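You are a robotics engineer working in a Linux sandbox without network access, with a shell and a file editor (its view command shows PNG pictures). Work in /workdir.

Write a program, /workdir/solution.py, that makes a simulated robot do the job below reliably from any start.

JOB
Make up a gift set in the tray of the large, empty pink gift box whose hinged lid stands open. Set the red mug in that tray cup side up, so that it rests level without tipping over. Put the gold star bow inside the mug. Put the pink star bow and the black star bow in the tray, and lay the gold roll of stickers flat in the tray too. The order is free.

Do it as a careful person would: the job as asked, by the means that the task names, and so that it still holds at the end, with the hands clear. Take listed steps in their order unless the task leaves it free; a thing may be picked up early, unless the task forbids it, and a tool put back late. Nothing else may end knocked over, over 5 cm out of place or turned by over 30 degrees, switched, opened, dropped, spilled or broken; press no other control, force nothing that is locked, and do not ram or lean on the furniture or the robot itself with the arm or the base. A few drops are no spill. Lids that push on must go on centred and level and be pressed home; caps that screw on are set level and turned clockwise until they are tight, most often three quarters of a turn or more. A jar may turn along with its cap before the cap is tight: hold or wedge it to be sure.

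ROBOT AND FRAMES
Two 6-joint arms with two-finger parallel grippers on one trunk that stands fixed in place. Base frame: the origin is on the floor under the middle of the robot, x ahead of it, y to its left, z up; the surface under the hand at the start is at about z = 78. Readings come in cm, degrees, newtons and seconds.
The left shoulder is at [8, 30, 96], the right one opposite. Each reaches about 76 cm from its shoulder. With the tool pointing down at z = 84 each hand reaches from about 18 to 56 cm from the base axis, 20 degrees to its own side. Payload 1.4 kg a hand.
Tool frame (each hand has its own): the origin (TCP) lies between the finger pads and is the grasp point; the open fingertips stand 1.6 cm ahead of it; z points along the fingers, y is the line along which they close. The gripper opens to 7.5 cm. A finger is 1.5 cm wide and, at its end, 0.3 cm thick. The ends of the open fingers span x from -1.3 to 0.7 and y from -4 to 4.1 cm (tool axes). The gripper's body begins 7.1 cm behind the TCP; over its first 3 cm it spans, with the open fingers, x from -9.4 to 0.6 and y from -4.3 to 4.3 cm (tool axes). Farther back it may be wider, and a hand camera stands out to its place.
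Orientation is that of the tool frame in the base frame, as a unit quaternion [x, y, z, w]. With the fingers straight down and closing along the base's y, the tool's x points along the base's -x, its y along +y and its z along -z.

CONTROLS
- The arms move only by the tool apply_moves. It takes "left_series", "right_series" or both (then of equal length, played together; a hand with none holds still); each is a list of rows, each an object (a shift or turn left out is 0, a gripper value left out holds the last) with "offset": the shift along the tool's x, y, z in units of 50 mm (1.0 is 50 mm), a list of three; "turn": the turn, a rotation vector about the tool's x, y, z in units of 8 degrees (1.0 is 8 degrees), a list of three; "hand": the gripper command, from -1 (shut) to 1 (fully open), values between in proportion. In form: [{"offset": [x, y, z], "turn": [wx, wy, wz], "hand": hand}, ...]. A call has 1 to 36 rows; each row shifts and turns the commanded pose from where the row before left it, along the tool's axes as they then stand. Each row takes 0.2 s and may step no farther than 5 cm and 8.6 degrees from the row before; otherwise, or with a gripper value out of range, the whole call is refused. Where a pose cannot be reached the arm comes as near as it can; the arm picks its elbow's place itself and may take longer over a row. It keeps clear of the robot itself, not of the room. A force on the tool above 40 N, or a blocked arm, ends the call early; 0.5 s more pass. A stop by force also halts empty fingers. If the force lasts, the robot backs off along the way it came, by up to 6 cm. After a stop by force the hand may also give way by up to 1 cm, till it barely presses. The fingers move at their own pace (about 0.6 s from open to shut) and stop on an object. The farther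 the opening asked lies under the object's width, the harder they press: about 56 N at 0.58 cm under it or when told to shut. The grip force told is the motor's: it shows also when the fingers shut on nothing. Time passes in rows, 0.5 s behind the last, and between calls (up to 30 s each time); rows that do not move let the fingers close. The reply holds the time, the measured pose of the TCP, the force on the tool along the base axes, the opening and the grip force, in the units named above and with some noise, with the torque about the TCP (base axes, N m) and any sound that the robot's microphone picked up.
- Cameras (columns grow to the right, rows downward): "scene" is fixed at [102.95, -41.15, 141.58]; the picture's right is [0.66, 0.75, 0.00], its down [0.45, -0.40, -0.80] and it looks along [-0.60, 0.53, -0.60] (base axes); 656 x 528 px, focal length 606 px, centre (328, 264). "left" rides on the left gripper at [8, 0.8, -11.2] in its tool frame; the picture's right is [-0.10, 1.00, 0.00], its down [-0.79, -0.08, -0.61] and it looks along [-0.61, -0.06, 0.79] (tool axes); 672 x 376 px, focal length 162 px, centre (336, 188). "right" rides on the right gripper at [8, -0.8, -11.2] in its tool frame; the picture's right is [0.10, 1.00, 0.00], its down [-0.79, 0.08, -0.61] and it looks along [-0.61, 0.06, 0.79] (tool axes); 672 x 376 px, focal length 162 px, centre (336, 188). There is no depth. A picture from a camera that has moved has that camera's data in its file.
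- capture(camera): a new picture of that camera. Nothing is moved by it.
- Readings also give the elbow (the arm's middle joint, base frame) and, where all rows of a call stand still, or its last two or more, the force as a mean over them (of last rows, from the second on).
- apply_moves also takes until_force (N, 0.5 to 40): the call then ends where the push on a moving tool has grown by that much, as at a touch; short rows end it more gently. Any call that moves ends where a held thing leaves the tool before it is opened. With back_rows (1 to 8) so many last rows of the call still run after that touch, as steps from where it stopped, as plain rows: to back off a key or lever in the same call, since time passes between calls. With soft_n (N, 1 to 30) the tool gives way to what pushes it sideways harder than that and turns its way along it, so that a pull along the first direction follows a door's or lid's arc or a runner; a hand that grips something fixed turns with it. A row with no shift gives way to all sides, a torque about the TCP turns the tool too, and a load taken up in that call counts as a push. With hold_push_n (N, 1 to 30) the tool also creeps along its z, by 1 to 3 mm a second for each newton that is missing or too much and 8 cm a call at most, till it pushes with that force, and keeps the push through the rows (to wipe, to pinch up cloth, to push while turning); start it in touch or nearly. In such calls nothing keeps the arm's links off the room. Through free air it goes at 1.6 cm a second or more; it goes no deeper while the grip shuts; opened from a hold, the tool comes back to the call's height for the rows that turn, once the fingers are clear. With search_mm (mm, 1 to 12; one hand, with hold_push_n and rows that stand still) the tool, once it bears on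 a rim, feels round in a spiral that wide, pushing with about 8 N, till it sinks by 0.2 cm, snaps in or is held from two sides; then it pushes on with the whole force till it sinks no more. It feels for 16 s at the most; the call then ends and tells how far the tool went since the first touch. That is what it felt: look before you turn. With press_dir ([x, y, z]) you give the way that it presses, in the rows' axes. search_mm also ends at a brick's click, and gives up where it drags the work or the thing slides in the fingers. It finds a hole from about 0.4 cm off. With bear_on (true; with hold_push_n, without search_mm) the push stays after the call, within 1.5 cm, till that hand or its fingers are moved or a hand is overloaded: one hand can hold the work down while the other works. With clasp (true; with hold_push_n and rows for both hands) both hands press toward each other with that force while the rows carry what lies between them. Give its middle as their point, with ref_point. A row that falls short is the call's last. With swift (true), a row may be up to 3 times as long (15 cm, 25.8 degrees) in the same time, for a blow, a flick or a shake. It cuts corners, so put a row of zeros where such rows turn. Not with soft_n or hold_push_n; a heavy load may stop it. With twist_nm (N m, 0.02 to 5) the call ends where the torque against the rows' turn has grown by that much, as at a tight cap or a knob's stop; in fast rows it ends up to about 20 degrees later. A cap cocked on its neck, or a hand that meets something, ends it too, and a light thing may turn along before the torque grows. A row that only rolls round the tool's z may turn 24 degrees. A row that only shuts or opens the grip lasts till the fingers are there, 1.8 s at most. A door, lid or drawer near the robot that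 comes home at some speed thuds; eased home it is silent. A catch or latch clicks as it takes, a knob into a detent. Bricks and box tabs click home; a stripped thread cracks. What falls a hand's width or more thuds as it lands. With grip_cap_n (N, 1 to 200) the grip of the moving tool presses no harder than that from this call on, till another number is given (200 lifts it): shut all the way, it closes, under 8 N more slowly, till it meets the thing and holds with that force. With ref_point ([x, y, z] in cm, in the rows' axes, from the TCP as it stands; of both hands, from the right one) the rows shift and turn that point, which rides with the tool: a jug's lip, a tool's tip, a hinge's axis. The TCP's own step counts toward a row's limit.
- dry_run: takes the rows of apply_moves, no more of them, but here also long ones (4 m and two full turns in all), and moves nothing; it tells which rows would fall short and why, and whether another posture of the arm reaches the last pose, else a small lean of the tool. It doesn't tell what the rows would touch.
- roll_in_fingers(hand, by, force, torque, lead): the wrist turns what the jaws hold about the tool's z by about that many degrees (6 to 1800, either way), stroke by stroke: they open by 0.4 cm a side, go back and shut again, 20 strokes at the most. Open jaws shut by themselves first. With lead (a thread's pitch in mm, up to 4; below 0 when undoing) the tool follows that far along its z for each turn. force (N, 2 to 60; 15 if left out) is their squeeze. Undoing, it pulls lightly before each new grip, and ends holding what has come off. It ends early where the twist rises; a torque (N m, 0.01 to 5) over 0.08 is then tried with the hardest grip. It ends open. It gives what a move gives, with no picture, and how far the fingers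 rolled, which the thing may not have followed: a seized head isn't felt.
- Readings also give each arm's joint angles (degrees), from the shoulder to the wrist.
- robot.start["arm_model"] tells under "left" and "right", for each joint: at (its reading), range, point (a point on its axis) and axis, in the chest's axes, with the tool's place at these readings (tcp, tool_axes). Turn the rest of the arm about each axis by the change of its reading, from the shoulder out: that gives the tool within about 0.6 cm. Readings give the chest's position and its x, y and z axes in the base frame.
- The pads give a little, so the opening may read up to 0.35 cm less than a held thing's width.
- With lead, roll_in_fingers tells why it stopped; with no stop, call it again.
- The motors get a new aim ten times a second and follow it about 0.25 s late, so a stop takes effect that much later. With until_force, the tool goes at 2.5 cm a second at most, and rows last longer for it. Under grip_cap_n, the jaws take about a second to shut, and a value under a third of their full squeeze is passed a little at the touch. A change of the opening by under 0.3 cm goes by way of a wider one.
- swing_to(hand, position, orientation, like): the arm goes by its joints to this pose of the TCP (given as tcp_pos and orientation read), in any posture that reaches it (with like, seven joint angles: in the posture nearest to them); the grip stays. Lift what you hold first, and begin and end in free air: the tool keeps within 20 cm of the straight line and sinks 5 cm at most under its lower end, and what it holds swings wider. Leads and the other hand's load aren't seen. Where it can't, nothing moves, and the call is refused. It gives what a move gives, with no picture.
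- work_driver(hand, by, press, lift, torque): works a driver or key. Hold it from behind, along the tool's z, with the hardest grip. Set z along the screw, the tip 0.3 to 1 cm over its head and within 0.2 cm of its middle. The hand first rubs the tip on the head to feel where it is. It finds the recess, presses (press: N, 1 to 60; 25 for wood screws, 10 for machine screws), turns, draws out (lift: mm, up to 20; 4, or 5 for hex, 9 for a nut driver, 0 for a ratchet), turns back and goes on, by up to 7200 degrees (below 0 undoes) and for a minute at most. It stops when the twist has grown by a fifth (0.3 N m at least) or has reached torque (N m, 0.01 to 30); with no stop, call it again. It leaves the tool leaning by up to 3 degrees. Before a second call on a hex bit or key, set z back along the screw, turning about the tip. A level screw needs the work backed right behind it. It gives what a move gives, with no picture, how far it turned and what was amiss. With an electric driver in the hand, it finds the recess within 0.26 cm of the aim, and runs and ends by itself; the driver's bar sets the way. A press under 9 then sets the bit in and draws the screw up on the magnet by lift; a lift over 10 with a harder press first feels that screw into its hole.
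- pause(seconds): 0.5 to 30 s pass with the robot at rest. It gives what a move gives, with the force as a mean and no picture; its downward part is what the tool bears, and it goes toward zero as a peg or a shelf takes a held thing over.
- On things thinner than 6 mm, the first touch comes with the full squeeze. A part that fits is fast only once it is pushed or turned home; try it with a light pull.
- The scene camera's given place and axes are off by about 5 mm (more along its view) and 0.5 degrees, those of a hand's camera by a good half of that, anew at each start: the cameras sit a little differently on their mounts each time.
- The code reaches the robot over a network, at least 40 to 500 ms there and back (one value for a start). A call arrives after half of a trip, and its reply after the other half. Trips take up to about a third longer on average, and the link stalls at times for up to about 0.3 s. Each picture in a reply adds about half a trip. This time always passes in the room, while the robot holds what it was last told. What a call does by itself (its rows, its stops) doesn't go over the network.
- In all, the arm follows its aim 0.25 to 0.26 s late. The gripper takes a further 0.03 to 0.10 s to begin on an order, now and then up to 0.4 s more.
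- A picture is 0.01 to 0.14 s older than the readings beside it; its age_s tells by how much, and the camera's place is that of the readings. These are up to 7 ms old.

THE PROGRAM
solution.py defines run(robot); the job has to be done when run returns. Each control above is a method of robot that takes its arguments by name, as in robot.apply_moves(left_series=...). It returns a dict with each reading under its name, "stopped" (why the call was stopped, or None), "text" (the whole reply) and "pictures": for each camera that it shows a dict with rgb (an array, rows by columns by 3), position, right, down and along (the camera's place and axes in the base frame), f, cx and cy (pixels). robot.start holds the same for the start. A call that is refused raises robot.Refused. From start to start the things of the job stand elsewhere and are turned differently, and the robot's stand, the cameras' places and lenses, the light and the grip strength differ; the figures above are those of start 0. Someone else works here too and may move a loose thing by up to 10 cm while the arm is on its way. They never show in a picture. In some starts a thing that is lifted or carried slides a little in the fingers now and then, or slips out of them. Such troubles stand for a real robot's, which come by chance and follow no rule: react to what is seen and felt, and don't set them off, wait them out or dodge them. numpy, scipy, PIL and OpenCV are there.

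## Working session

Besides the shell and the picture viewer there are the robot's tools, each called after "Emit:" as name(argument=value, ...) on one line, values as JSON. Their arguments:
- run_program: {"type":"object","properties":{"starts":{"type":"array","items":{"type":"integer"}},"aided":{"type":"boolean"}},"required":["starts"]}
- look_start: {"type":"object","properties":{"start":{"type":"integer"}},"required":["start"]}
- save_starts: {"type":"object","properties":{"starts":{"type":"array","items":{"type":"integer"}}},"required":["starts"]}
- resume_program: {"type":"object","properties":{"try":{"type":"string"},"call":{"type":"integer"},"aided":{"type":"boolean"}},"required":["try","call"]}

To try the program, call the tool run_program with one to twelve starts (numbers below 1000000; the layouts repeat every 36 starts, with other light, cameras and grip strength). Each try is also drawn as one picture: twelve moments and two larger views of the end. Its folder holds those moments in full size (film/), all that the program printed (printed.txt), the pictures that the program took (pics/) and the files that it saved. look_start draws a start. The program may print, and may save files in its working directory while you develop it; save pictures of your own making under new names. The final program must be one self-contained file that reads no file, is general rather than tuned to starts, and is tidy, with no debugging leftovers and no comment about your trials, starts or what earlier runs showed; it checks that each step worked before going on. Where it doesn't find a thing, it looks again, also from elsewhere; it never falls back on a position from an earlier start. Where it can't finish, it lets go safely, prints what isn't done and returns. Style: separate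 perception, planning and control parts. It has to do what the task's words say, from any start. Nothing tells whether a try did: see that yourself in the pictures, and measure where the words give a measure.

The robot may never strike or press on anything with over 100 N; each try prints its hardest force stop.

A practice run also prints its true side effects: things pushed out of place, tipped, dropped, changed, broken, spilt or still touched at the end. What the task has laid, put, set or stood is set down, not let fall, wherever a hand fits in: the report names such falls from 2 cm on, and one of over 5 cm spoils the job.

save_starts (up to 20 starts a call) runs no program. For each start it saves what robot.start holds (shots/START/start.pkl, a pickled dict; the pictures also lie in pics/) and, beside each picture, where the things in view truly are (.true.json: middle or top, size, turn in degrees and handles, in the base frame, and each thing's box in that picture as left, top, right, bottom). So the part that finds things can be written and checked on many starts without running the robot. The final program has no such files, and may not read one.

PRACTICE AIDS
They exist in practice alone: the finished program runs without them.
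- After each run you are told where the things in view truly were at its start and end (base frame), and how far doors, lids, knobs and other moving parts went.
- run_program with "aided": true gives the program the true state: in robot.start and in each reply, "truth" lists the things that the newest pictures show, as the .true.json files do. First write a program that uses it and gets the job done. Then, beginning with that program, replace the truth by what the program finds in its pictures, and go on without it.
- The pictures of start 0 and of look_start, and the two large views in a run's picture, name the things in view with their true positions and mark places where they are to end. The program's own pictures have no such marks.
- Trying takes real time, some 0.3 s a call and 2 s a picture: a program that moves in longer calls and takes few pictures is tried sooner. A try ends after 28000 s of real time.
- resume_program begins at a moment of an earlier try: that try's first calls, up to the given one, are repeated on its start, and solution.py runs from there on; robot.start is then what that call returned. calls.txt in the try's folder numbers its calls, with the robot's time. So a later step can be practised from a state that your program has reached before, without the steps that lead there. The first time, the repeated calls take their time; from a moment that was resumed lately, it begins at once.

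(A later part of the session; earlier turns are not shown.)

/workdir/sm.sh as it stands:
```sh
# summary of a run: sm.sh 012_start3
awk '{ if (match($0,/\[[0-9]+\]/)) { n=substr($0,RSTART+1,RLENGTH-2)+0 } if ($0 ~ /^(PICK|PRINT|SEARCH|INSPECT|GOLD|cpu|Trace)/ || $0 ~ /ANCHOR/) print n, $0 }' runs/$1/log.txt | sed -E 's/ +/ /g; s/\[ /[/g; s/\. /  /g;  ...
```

Emit:
run_program(starts=[202,203,260,261,262,263,264,265,266,267], aided=true)

```text
start 202: the program ran to its end; ended at 400 s after 217 calls; force stops 0; side effects: none; picture: runs/033_start202/film.png
truly, at the start (base frame, cm): mug middle [57.0, 18.9, 82.7], turned 34.0 degrees; star bow middle [47.3, 29.3, 78.9], turned 180.0 degrees; star bow middle [30.5, 13.6, 78.9], turned -154.0 degrees; star bow middle [38.1, 27.4, 78.9], turned 98.0 degrees; seal sticker roll middle [31.5, -23.1, 79.5], turned -48.0 degrees; cord offcut middle [41.9, -32.0, 78.2]; black rag middle [42.4, -8.0, 78.2]; ribbon spool middle [63.0, 54.0, 79.4], turned -164.0 degrees; large magnetic gift box middle [72.0, -14.0, 81.5], turned -92.0 degrees; gold magnetic gift box ribbon tab middle [80.8, 20.0, 79.3], turned to 0.0 degrees (shut -150.0, open 150.0)
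truly, at the end (base frame, cm): mug middle [69.2, -2.4, 83.0], turned 18.0 degrees; pink large magnetic gift box tray top [72.0, -14.0, 78.2], turned -92.0 degrees; star bow middle [69.4, -19.3, 79.2], turned 165.0 degrees; star bow middle [67.8, -26.5, 79.2], turned -29.0 degrees; seal sticker roll middle [67.9, -10.9, 79.8], turned -103.0 degrees; cord offcut middle [41.9, -32.0, 78.2]; ribbon spool middle [63.0, 54.0, 79.4], turned -164.0 degrees; sliding gift box middle [61.0, 70.0, 80.2], turned -180.0 degrees
truly, parts that move: gold magnetic gift box ribbon tab turns from -150 (shut) to 150 (open) degrees: 0 at the start, 0 to 0 on the way, 0 at the end; gold magnetic gift box lid turns from 0 (shut) to 125 (open) degrees: -0 at the start, -0 to -0 on the way, -0 at the end; pink sliding gift box ribbon tab turns from -150 (shut) to 150 (open) degrees: -0 at the start, -0 to -0 on the way, -0 at the end; pink large magnetic gift box lid turns from 0 (shut) to 125 (open) degrees: 125 at the start, 125 to 125 on the way, 125 at the end; pink large magnetic gift box ribbon tab turns from -150 (shut) to 150 (open) degrees: -124.6 at the start, -124.6 to -124.6 on the way, -124.6 at the end; pink sliding gift box drawer slides from 0 (shut) to 100 (open) mm: -0 at the start, -0 to -0 on the way, -0 at the end
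Setback: the pink star bow is not where it was
Setback: the black star bow needs another grasp
The gift set is made up.

start 203: the program ran to its end; ended at 361 s after 212 calls; force stops 0; side effects: none; picture: runs/033_start203/film.png
truly, at the start (base frame, cm): mug middle [63.2, 19.7, 82.7], turned -159.0 degrees; pink large magnetic gift box tray top [67.0, -9.0, 78.2], turned -92.0 degrees; star bow middle [38.1, 42.5, 78.9], turned 169.0 degrees; star bow middle [35.5, 14.8, 78.9], turned -116.0 degrees; star bow middle [38.9, 33.9, 78.9], turned 23.0 degrees; seal sticker roll middle [26.9, -21.3, 79.5], turned 98.0 degrees; cord offcut middle [36.9, -27.0, 78.2]; black rag middle [37.4, -3.0, 78.2]; ribbon spool middle [58.0, 59.0, 79.4], turned -164.0 degrees; large magnetic gift box middle [67.0, -9.0, 81.5], turned -92.0 degrees; gold magnetic gift box ribbon tab middle [75.8, 25.0, 79.3], turned to 0.0 degrees (shut -150.0, open 150.0); gold magnetic gift box lid middle [80.8, 25.0, 82.9], turned to -0.0 degrees (shut 0.0, open 125.0); magnetic gift box middle [82.0, 25.0, 80.5], turned -90.0 degrees; pink sliding gift box ribbon tab middle [78.4, 49.0, 80.3], turned to -0.0 degrees (shut -150.0, open 150.0)
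truly, at the end (base frame, cm): mug middle [62.5, 1.8, 83.0], turned -159.0 degrees; star bow middle [73.7, -18.4, 79.2], turned -150.0 degrees; star bow middle [61.0, -18.3, 79.2], turned -57.0 degrees; seal sticker roll middle [61.6, -8.8, 79.8], turned 16.0 degrees; ribbon spool middle [58.0, 59.0, 79.4], turned -164.0 degrees; cord offcut middle [36.9, -27.0, 78.2]
truly, parts that move: gold magnetic gift box ribbon tab turns from -150 (shut) to 150 (open) degrees: 0 at the start, 0 to 0 on the way, 0 at the end; gold magnetic gift box lid turns from 0 (shut) to 125 (open) degrees: -0 at the start, -0 to -0 on the way, -0 at the end; pink sliding gift box ribbon tab turns from -150 (shut) to 150 (open) degrees: -0 at the start, -0 to -0 on the way, -0 at the end; pink magnetic gift box ribbon tab turns from -150 (shut) to 150 (open) degrees: 0 at the start, 0 to 0 on the way, 0 at the end; pink sliding gift box drawer slides from 0 (shut) to 100 (open) mm: -0 at the start, -0 to -0 on the way, -0 at the end; pink large magnetic gift box lid turns from 0 (shut) to 125 (open) degrees: 125 at the start, 125 to 125 on the way, 125 at the end; pink large magnetic gift box ribbon tab turns from -150 (shut) to 150 (open) degrees: -124.6 at the start, -124.6 to -124.6 on the way, -124.6 at the end
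The gift set is made up.

start 260: the program ran to its end; ended at 328 s after 211 calls; force stops 0; side effects: none; picture: runs/033_start260/film.png
truly, at the start (base frame, cm): mug middle [52.1, 15.5, 82.7], turned -65.0 degrees; pink large magnetic gift box tray top [62.0, -14.0, 78.2], turned -92.0 degrees; star bow middle [29.6, 29.4, 78.9], turned -9.0 degrees; star bow middle [30.2, 12.8, 78.9], turned -113.0 degrees; star bow middle [18.8, 14.3, 78.9], turned -105.0 degrees; seal sticker roll middle [29.9, -23.7, 79.5], turned -167.0 degrees; cord offcut middle [31.9, -32.0, 78.2]; black rag middle [32.4, -8.0, 78.2]; ribbon spool middle [53.0, 54.0, 79.4], turned -164.0 degrees; large magnetic gift box middle [62.0, -14.0, 81.5], turned -92.0 degrees; gold magnetic gift box ribbon tab middle [70.8, 20.0, 79.3], turned to 0.0 degrees (shut -150.0, open 150.0); pink sliding gift box ribbon tab middle [73.4, 44.0, 80.3], turned to -0.0 degrees (shut -150.0, open 150.0); gold magnetic gift box lid middle [75.8, 20.0, 82.9], turned to -0.0 degrees (shut 0.0, open 125.0); magnetic gift box middle [77.0, 20.0, 80.5], turned -90.0 degrees; sliding gift box middle [51.0, 70.0, 80.2], turned -180.0 degrees; pink sliding gift box drawer middle [80.8, 44.0, 79.8], slid to -0.0 (shut 0.0, open 10.0)
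truly, at the end (base frame, cm): mug middle [57.2, -4.7, 83.0], turned -34.0 degrees; pink large magnetic gift box tray top [62.0, -14.0, 78.2], turned -92.0 degrees; star bow middle [56.0, -3.8, 79.9], turned -73.0 degrees; star bow middle [70.6, -22.1, 79.2], turned -150.0 degrees; star bow middle [56.5, -23.3, 79.2], turned 150.0 degrees; seal sticker roll middle [56.6, -13.8, 79.8], turned 159.0 degrees; ribbon spool middle [53.0, 54.0, 79.4], turned -164.0 degrees; sliding gift box middle [51.0, 70.0, 80.2], turned -180.0 degrees; cord offcut middle [31.9, -32.0, 78.2]
truly, parts that move: gold magnetic gift box ribbon tab turns from -150 (shut) to 150 (open) degrees: 0 at the start, 0 to 0 on the way, 0 at the end; pink sliding gift box ribbon tab turns from -150 (shut) to 150 (open) degrees: -0 at the start, -0 to -0 on the way, -0 at the end; gold magnetic gift box lid turns from 0 (shut) to 125 (open) degrees: -0 at the start, -0 to -0 on the way, -0 at the end; pink sliding gift box drawer slides from 0 (shut) to 100 (open) mm: -0 at the start, -0 to -0 on the way, -0 at the end; pink magnetic gift box ribbon tab turns from -150 (shut) to 150 (open) degrees: 0 at the start, 0 to 0 on the way, 0 at the end; pink magnetic gift box lid turns from 0 (shut) to 125 (open) degrees: -0 at the start, -0 to -0 on the way, -0 at the end; pink large magnetic gift box lid turns from 0 (shut) to 125 (open) degrees: 125 at the start, 125 to 125 on the way, 125 at the end; pink large magnetic gift box ribbon tab turns from -150 (shut) to 150 (open) degrees: -124.6 at the start, -124.6 to -124.6 on the way, -124.6 at the end
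The gift set is made up.

start 261: the program ran to its end; ended at 329 s after 216 calls; force stops 0; side effects: none; picture: runs/033_start261/film.png
truly, at the start (base frame, cm): mug middle [68.2, 11.4, 82.7], turned -12.0 degrees; pink large magnetic gift box tray top [77.0, -24.0, 78.2], turned -92.0 degrees; star bow middle [48.2, 26.7, 78.9], turned -3.0 degrees; star bow middle [47.2, 1.4, 78.9], turned 101.0 degrees; star bow middle [35.8, 20.6, 78.9], turned 178.0 degrees; seal sticker roll middle [49.4, -32.3, 79.5], turned -128.0 degrees; cord offcut middle [46.9, -42.0, 78.2]; black rag middle [47.4, -18.0, 78.2]; ribbon spool middle [68.0, 44.0, 79.4], turned -164.0 degrees; large magnetic gift box middle [77.0, -24.0, 81.5], turned -92.0 degrees; sliding gift box middle [66.0, 60.0, 80.2], turned -180.0 degrees
truly, at the end (base frame, cm): mug middle [72.1, -12.9, 83.0], turned 9.0 degrees; pink large magnetic gift box tray top [77.0, -24.0, 78.2], turned -92.0 degrees; star bow middle [74.3, -19.8, 79.2], turned 73.0 degrees; star bow middle [72.2, -27.4, 79.2], turned 119.0 degrees; seal sticker roll middle [72.7, -35.3, 79.8], turned -150.0 degrees; cord offcut middle [46.9, -42.0, 78.2]; sliding gift box middle [66.0, 60.0, 80.2], turned -180.0 degrees; ribbon spool middle [68.0, 44.0, 79.4], turned -164.0 degrees
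truly, parts that move: gold magnetic gift box ribbon tab turns from -150 (shut) to 150 (open) degrees: 0 at the start, 0 to 0 on the way, 0 at the end; pink magnetic gift box ribbon tab turns from -150 (shut) to 150 (open) degrees: 0 at the start, 0 to 0 on the way, 0 at the end; pink sliding gift box ribbon tab turns from -150 (shut) to 150 (open) degrees: -0 at the start, -0 to -0 on the way, -0 at the end; gold magnetic gift box lid turns from 0 (shut) to 125 (open) degrees: -0 at the start, -0 to -0 on the way, -0 at the end; pink sliding gift box drawer slides from 0 (shut) to 100 (open) mm: -0 at the start, -0 to -0 on the way, -0 at the end; pink large magnetic gift box lid turns from 0 (shut) to 125 (open) degrees: 125 at the start, 125 to 125 on the way, 125 at the end; pink large magnetic gift box ribbon tab turns from -150 (shut) to 150 (open) degrees: -124.6 at the start, -124.6 to -124.6 on the way, -124.6 at the end
The gift set is made up.

start 262: the program ran to its end; ended at 307 s after 193 calls; force stops 0; side effects: none; picture: runs/033_start262/film.png
truly, at the start (base frame, cm): mug middle [50.5, 24.7, 82.7], turned 77.0 degrees; pink large magnetic gift box tray top [67.0, -4.0, 78.2], turned -92.0 degrees; star bow middle [38.1, 39.8, 78.9], turned -115.0 degrees; star bow middle [38.4, 18.8, 78.9], turned 27.0 degrees; star bow middle [27.9, 28.4, 78.9], turned -162.0 degrees; seal sticker roll middle [47.4, -26.4, 79.5], turned -105.0 degrees; cord offcut middle [36.9, -22.0, 78.2]; black rag middle [37.4, 2.0, 78.2]; gold magnetic gift box ribbon tab middle [75.8, 30.0, 79.3], turned to 0.0 degrees (shut -150.0, open 150.0); large magnetic gift box middle [67.0, -4.0, 81.5], turned -92.0 degrees; ribbon spool middle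 [58.0, 64.0, 79.4], turned -164.0 degrees; gold magnetic gift box lid middle [80.8, 30.0, 82.9], turned to -0.0 degrees (shut 0.0, open 125.0); magnetic gift box middle [82.0, 30.0, 80.5], turned -90.0 degrees
truly, at the end (base frame, cm): mug middle [65.0, 6.9, 83.0], turned 137.0 degrees; pink large magnetic gift box tray top [67.0, -4.0, 78.2], turned -92.0 degrees; star bow middle [73.4, -11.7, 79.2], turned -14.0 degrees; star bow middle [61.7, -13.2, 79.2], turned 124.0 degrees; seal sticker roll middle [63.1, -4.0, 79.8], turned -105.0 degrees; cord offcut middle [36.9, -22.0, 78.2]
truly, parts that move: gold magnetic gift box ribbon tab turns from -150 (shut) to 150 (open) degrees: 0 at the start, 0 to 0 on the way, 0 at the end; gold magnetic gift box lid turns from 0 (shut) to 125 (open) degrees: -0 at the start, -0 to -0 on the way, -0 at the end; pink large magnetic gift box lid turns from 0 (shut) to 125 (open) degrees: 125 at the start, 125 to 125 on the way, 125 at the end; pink sliding gift box ribbon tab turns from -150 (shut) to 150 (open) degrees: -0 at the start, -0 to -0 on the way, -0 at the end; pink sliding gift box drawer slides from 0 (shut) to 100 (open) mm: -0 at the start, -0 to -0 on the way, -0 at the end
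Setback: the left arm was stopped: stopped in row 2 (left hand): the held thing left the tool; the commanded pose is now the measured one
The gift set is made up.

start 263: the program ran to its end; ended at 294 s after 174 calls; force stops 0; side effects: none; picture: runs/033_start263/film.png
truly, at the start (base frame, cm): mug middle [62.8, 17.2, 82.7], turned -45.0 degrees; pink large magnetic gift box tray top [67.0, -14.0, 78.2], turned -92.0 degrees; star bow middle [47.4, 21.8, 78.9], turned 42.0 degrees; star bow middle [27.5, 19.8, 78.9], turned -134.0 degrees; star bow middle [38.5, 20.0, 78.9], turned 78.0 degrees; seal sticker roll middle [40.3, -26.4, 79.5], turned -82.0 degrees; cord offcut middle [36.9, -32.0, 78.2]; black rag middle [37.4, -8.0, 78.2]; ribbon spool middle [58.0, 54.0, 79.4], turned -164.0 degrees; large magnetic gift box middle [67.0, -14.0, 81.5], turned -92.0 degrees; gold magnetic gift box ribbon tab middle [75.8, 20.0, 79.3], turned to 0.0 degrees (shut -150.0, open 150.0); gold magnetic gift box lid middle [80.8, 20.0, 82.9], turned to -0.0 degrees (shut 0.0, open 125.0); sliding gift box middle [56.0, 70.0, 80.2], turned -180.0 degrees; magnetic gift box middle [82.0, 20.0, 80.5], turned -90.0 degrees
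truly, at the end (base frame, cm): mug middle [61.1, -4.7, 83.0], turned -76.0 degrees; pink large magnetic gift box tray top [67.0, -14.0, 78.2], turned -92.0 degrees; star bow middle [60.7, -3.2, 79.9], turned 16.0 degrees; star bow middle [61.0, -23.1, 79.2], turned 166.0 degrees; star bow middle [62.5, -14.7, 79.2], turned 37.0 degrees; seal sticker roll middle [73.1, -21.5, 79.8], turned -100.0 degrees; cord offcut middle [36.9, -32.0, 78.2]; ribbon spool middle [58.0, 54.0, 79.4], turned -164.0 degrees
truly, parts that move: gold magnetic gift box ribbon tab turns from -150 (shut) to 150 (open) degrees: 0 at the start, 0 to 0 on the way, 0 at the end; gold magnetic gift box lid turns from 0 (shut) to 125 (open) degrees: -0 at the start, -0 to -0 on the way, -0 at the end; pink sliding gift box ribbon tab turns from -150 (shut) to 150 (open) degrees: -0 at the start, -0 to -0 on the way, -0 at the end; pink sliding gift box drawer slides from 0 (shut) to 100 (open) mm: -0 at the start, -0 to -0 on the way, -0 at the end; pink large magnetic gift box lid turns from 0 (shut) to 125 (open) degrees: 125 at the start, 125 to 125 on the way, 125 at the end; pink large magnetic gift box ribbon tab turns from -150 (shut) to 150 (open) degrees: -124.6 at the start, -124.6 to -124.6 on the way, -124.6 at the end; pink magnetic gift box ribbon tab turns from -150 (shut) to 150 (open) degrees: 0 at the start, 0 to 0 on the way, 0 at the end
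Setback: the gold star bow is not where it was
The gift set is made up.

start 264: the program ran to its end; ended at 290 s after 166 calls; force stops 0; side effects: none; picture: runs/033_start264/film.png
truly, at the start (base frame, cm): mug middle [68.3, 22.1, 82.7], turned 56.0 degrees; pink large magnetic gift box tray top [72.0, -9.0, 78.2], turned -92.0 degrees; star bow middle [54.2, 19.2, 78.9], turned 138.0 degrees; star bow middle [44.2, 14.9, 78.9], turned 74.0 degrees; star bow middle [36.6, 28.1, 78.9], turned -101.0 degrees; seal sticker roll middle [49.2, -19.9, 79.5], turned -91.0 degrees; cord offcut middle [41.9, -27.0, 78.2]; black rag middle [42.4, -3.0, 78.2]; ribbon spool middle [63.0, 59.0, 79.4], turned -164.0 degrees; large magnetic gift box middle [72.0, -9.0, 81.5], turned -92.0 degrees; gold magnetic gift box ribbon tab middle [80.8, 25.0, 79.3], turned to 0.0 degrees (shut -150.0, open 150.0)
truly, at the end (base frame, cm): mug middle [67.4, 2.6, 83.0], turned 25.0 degrees; pink large magnetic gift box tray top [72.0, -9.0, 78.2], turned -92.0 degrees; star bow middle [69.3, -19.6, 79.2], turned 12.0 degrees; star bow middle [64.6, -13.7, 79.2], turned -161.0 degrees; seal sticker roll middle [68.0, -7.3, 79.8], turned -83.0 degrees; cord offcut middle [41.9, -27.0, 78.2]; ribbon spool middle [63.0, 59.0, 79.4], turned -164.0 degrees; sliding gift box middle [61.0, 75.0, 80.2], turned -180.0 degrees
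truly, parts that move: gold magnetic gift box ribbon tab turns from -150 (shut) to 150 (open) degrees: 0 at the start, 0 to 0 on the way, 0 at the end; gold magnetic gift box lid turns from 0 (shut) to 125 (open) degrees: -0 at the start, -0 to -0 on the way, -0 at the end; pink sliding gift box ribbon tab turns from -150 (shut) to 150 (open) degrees: -0 at the start, -0 to -0 on the way, -0 at the end; pink sliding gift box drawer slides from 0 (shut) to 100 (open) mm: -0 at the start, -0 to -0 on the way, -0 at the end; pink large magnetic gift box lid turns from 0 (shut) to 125 (open) degrees: 125 at the start, 125 to 125 on the way, 125 at the end; pink large magnetic gift box ribbon tab turns from -150 (shut) to 150 (open) degrees: -124.6 at the start, -124.6 to -124.6 on the way, -124.6 at the end
Setback: the black star bow is not where it was
The gift set is made up.

start 265: the program ran to its end; ended at 366 s after 227 calls; force stops 0; side effects: none; picture: runs/033_start265/film.png
truly, at the start (base frame, cm): mug middle [67.9, 24.7, 82.7], turned -39.0 degrees; pink large magnetic gift box tray top [72.0, -9.0, 78.2], turned -92.0 degrees; star bow middle [42.4, 39.0, 78.9], turned 179.0 degrees; star bow middle [47.7, 21.9, 78.9], turned -19.0 degrees; star bow middle [27.8, 13.5, 78.9], turned 113.0 degrees; seal sticker roll middle [42.2, -20.9, 79.5], turned 147.0 degrees; cord offcut middle [41.9, -27.0, 78.2]; black rag middle [42.4, -3.0, 78.2]; ribbon spool middle [63.0, 59.0, 79.4], turned -164.0 degrees; large magnetic gift box middle [72.0, -9.0, 81.5], turned -92.0 degrees; gold magnetic gift box ribbon tab middle [80.8, 25.0, 79.3], turned to 0.0 degrees (shut -150.0, open 150.0)
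truly, at the end (base frame, cm): mug middle [68.5, 1.1, 83.0], turned -17.0 degrees; pink large magnetic gift box tray top [72.0, -9.0, 78.2], turned -92.0 degrees; star bow middle [66.5, 1.3, 79.9], turned -152.0 degrees; star bow middle [64.4, -14.0, 79.2], turned -76.0 degrees; star bow middle [68.5, -19.8, 79.2], turned 39.0 degrees; seal sticker roll middle [69.3, -7.4, 79.8], turned 129.0 degrees; ribbon spool middle [63.0, 59.0, 79.4], turned -164.0 degrees; cord offcut middle [41.9, -27.0, 78.2]; sliding gift box middle [61.0, 75.0, 80.2], turned -180.0 degrees
truly, parts that move: gold magnetic gift box ribbon tab turns from -150 (shut) to 150 (open) degrees: 0 at the start, 0 to 0 on the way, 0 at the end; gold magnetic gift box lid turns from 0 (shut) to 125 (open) degrees: -0 at the start, -0 to -0 on the way, -0 at the end; pink sliding gift box ribbon tab turns from -150 (shut) to 150 (open) degrees: -0 at the start, -0 to -0 on the way, -0 at the end; pink sliding gift box drawer slides from 0 (shut) to 100 (open) mm: -0 at the start, -0 to -0 on the way, -0 at the end; pink large magnetic gift box lid turns from 0 (shut) to 125 (open) degrees: 125 at the start, 125 to 125 on the way, 125 at the end; pink large magnetic gift box ribbon tab turns from -150 (shut) to 150 (open) degrees: -124.6 at the start, -124.6 to -124.6 on the way, -124.6 at the end
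Setback: the gold star bow is not where it was
The gift set is made up.

start 266: the program ran to its end; ended at 342 s after 213 calls; force stops 0; side effects: none; picture: runs/033_start266/film.png
truly, at the start (base frame, cm): mug middle [72.9, 5.5, 82.7], turned 170.0 degrees; pink large magnetic gift box tray top [72.0, -19.0, 78.2], turned -92.0 degrees; star bow middle [49.3, 24.2, 78.9], turned 54.0 degrees; star bow middle [43.1, 13.6, 78.9], turned 102.0 degrees; star bow middle [33.8, 22.5, 78.9], turned -106.0 degrees; seal sticker roll middle [53.4, -40.2, 79.5], turned 17.0 degrees; cord offcut middle [41.9, -37.0, 78.2]; black rag middle [42.4, -13.0, 78.2]; ribbon spool middle [63.0, 49.0, 79.4], turned -164.0 degrees; large magnetic gift box middle [72.0, -19.0, 81.5], turned -92.0 degrees; sliding gift box middle [61.0, 65.0, 80.2], turned -180.0 degrees
truly, at the end (base frame, cm): mug middle [72.7, -24.1, 83.0], turned 66.0 degrees; pink large magnetic gift box tray top [72.0, -19.0, 78.2], turned -92.0 degrees; star bow middle [64.3, -29.5, 79.2], turned 52.0 degrees; star bow middle [67.7, -16.8, 79.2], turned -176.0 degrees; seal sticker roll middle [68.4, -9.0, 79.8], turned 48.0 degrees; cord offcut middle [41.9, -37.0, 78.2]; sliding gift box middle [61.0, 65.0, 80.2], turned -180.0 degrees; ribbon spool middle [63.0, 49.0, 79.4], turned -164.0 degrees
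truly, parts that move: gold magnetic gift box lid turns from 0 (shut) to 125 (open) degrees: -0 at the start, -0 to -0 on the way, -0 at the end; gold magnetic gift box ribbon tab turns from -150 (shut) to 150 (open) degrees: 0 at the start, 0 to 0 on the way, 0 at the end; pink sliding gift box ribbon tab turns from -150 (shut) to 150 (open) degrees: -0 at the start, -0 to -0 on the way, -0 at the end; pink sliding gift box drawer slides from 0 (shut) to 100 (open) mm: -0 at the start, -0 to -0 on the way, -0 at the end; pink large magnetic gift box lid turns from 0 (shut) to 125 (open) degrees: 125 at the start, 125 to 125 on the way, 125 at the end; pink large magnetic gift box ribbon tab turns from -150 (shut) to 150 (open) degrees: -124.6 at the start, -124.6 to -124.6 on the way, -124.6 at the end
The gift set is made up.

start 267: the program ran to its end; ended at 1023 s after 700 calls; force stops 0; side effects: mug tipped; mug was dropped, not set down; picture: runs/033_start267/film.png
truly, at the start (base frame, cm): mug middle [73.2, -15.2, 82.7], turned 154.0 degrees; pink large magnetic gift box tray top [77.0, -44.0, 78.2], turned -92.0 degrees; star bow middle [51.9, 4.3, 78.9], turned -41.0 degrees; star bow middle [55.9, -16.9, 78.9], turned 94.0 degrees; star bow middle [36.9, -23.7, 78.9], turned 21.0 degrees; seal sticker roll middle [47.6, -52.0, 79.5], turned -65.0 degrees; black rag middle [47.4, -38.0, 78.2]; sliding gift box middle [66.0, 40.0, 80.2], turned -180.0 degrees; ribbon spool middle [68.0, 24.0, 79.4], turned -164.0 degrees; cord offcut middle [46.9, -62.0, 78.2]; smoothing block middle [66.0, 57.0, 79.1], turned -100.0 degrees; pink magnetic gift box ribbon tab middle [78.3, 38.0, 79.6], turned to 0.0 degrees (shut -150.0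, open 150.0); large magnetic gift box middle [77.0, -44.0, 81.5], turned -92.0 degrees
truly, at the end (base frame, cm): mug middle [56.5, -54.2, 81.1], turned -70.0 degrees; pink large magnetic gift box tray top [77.1, -44.1, 78.2], turned -92.0 degrees; star bow middle [51.2, -66.7, 80.4], turned -86.0 degrees; star bow middle [72.0, -37.4, 79.2], turned 60.0 degrees; star bow middle [75.6, -31.4, 79.2], turned 50.0 degrees; seal sticker roll middle [72.6, -45.0, 79.8], turned -5.0 degrees; cord offcut middle [46.9, -62.0, 78.2]; black rag middle [47.2, -38.2, 78.1]; smoothing block middle [66.0, 57.0, 79.1], turned -100.0 degrees; sliding gift box middle [66.0, 40.0, 80.2], turned -180.0 degrees
truly, parts that move: pink magnetic gift box ribbon tab turns from -150 (shut) to 150 (open) degrees: 0 at the start, 0 to 0 on the way, 0 at the end; gold magnetic gift box ribbon tab turns from -150 (shut) to 150 (open) degrees: 0 at the start, 0 to 0 on the way, 0 at the end; pink sliding gift box ribbon tab turns from -150 (shut) to 150 (open) degrees: -0 at the start, -0 to -0 on the way, -0 at the end; gold magnetic gift box lid turns from 0 (shut) to 125 (open) degrees: -0 at the start, -0 to -0 on the way, -0 at the end; pink large magnetic gift box lid turns from 0 (shut) to 125 (open) degrees: 125 at the start, 125 to 125 on the way, 125 at the end; pink sliding gift box drawer slides from 0 (shut) to 100 (open) mm: -0 at the start, -0 to -0 on the way, -0 at the end; pink large magnetic gift box ribbon tab turns from -150 (shut) to 150 (open) degrees: -124.6 at the start, -124.7 to -123.8 on the way, -123.8 at the end; pink magnetic gift box lid turns from 0 (shut) to 125 (open) degrees: -0 at the start, -0 to -0 on the way, -0 at the end
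Setback: no place for the red mug
Setback: no place for the red mug
Setback: no place for the red mug
Setback: the right arm was stopped: stopped in row 9 (right hand): the held thing left the tool; the commanded pose is now the measured one
Setback: the fingers did not get the red mug
Setback: the fingers did not get the red mug
Setback: the fingers did not get the red mug
Setback: the fingers did not get the red mug
Setback: the fingers did not get the red mug
Setback: the fingers did not get the red mug
Setback: the fingers did not get the red mug
Setback: the fingers did not get the red mug
Setback: the fingers did not get the red mug
Not done: red mug
```

```bash
cd /workdir; ./sm.sh 033_start267 | uniq -f1 | head -60; ./sm.sh 033_start262
```

```text
5 PICK gold star bow right [36 45 -0] rim 0 -> red mug [76.09 -15.56 87.5 ] cost 1.9
39 PICK gold roll of stickers right [-67 45 -0] rim 0 -> tray [75 -44.62 79.3 ] cost 3.9
71 PICK pink star bow right [15 30 0] rim 0 -> tray [73.03 -36.71 78.3 ] cost 4.2
98 PICK black star bow right [11 40 -0] rim 0 -> tray [76.14 -31.08 79.3 ] cost 6.6
130 PICK red mug right [-8 60 0] rim -1 -> tray [72.47 -53.88 78.3 ] cost 4.9
150 PRINT Setback: no place for the red mug
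165 PICK red mug right [26 55 0] rim -1 -> tray [70.97 -53.84 78.3 ] cost 5.1
187 PRINT Setback: no place for the red mug
203 PICK red mug right [-42 60 0] rim -1 -> tray [72.47 -53.88 78.3 ] cost 4.4
225 PRINT Setback: no place for the red mug
241 PICK red mug right [26 55 -0] rim -1 -> tray [70.97 -53.84 78.3 ] cost 5.1
259 PRINT Setback: the right arm was stopped: stopped in row 9 (right hand): the held thing left the tool; the commanded pose is n
260 SEARCH ['red mug'] set()
294 PICK red mug right [-43 55 0] rim -1 -> tray [70.97 -53.84 78.3 ] cost 5.8
316 PRINT Setback: the fingers did not get the red mug
319 PICK red mug right [17 65 0] rim -1 -> tray [72.47 -53.88 78.3 ] cost 7.2
339 PRINT Setback: the fingers did not get the red mug
342 PICK red mug right [-83 65 -0] rim -1 -> tray [75.47 -53.96 78.3 ] cost 8.9
372 PRINT Setback: the fingers did not get the red mug
375 SEARCH ['red mug'] set()
408 PICK red mug right [-43 55 0] rim -1 -> tray [70.97 -53.84 78.3 ] cost 5.7
432 PRINT Setback: the fingers did not get the red mug
435 PICK red mug right [17 65 0] rim -1 -> tray [72.47 -53.88 78.3 ] cost 7.4
455 PRINT Setback: the fingers did not get the red mug
458 PICK red mug right [-83 65 0] rim -1 -> tray [75.47 -53.96 78.3 ] cost 8.5
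483 PRINT Setback: the fingers did not get the red mug
486 SEARCH ['red mug'] set()
534 PICK red mug right [-62 75 0] rim -1 -> tray [78.51 -52.61 78.3 ] cost 38.2
554 PRINT Setback: the fingers did not get the red mug
557 PICK red mug right [-62 75 0] rim -1 -> tray [78.51 -52.61 78.3 ] cost 42.2
576 PRINT Setback: the fingers did not get the red mug
579 PICK red mug right [-42 75 -0] rim 1 -> tray [78.51 -52.61 78.3 ] cost 48.0
599 PRINT Setback: the fingers did not get the red mug
602 SEARCH ['red mug'] set()
699 PRINT Not done: red mug
699 cpu 175.596558306
6 PICK gold star bow left [37 20 0] rim 0 -> red mug [48.94 24.21 87.5 ] cost 0.3
38 GOLD True
41 PICK gold roll of stickers right [6 35 0] rim 0 -> tray [62.54 -3.15 78.3 ] cost 0.6
73 PICK pink star bow right [57 40 0] rim 0 -> tray [71.94 -11.28 78.3 ] cost 2.0
104 PICK black star bow right [70 35 0] rim 0 -> tray [60.09 -12.35 78.3 ] cost 0.7
138 PICK red mug left [14 45 -0] rim -1 -> tray [60.54 6.25 78.3 ] cost 0.9
155 PRINT Setback: the left arm was stopped: stopped in row 2 (left hand): the held thing left the tool; the commanded pose is now
156 PICK red mug left [-49 50 -0] rim 1 -> tray [65.05 6.11 78.3 ] cost 2.9
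190 INSPECT [] set()
193 PRINT The gift set is made up.
193 cpu 80.711051021
```

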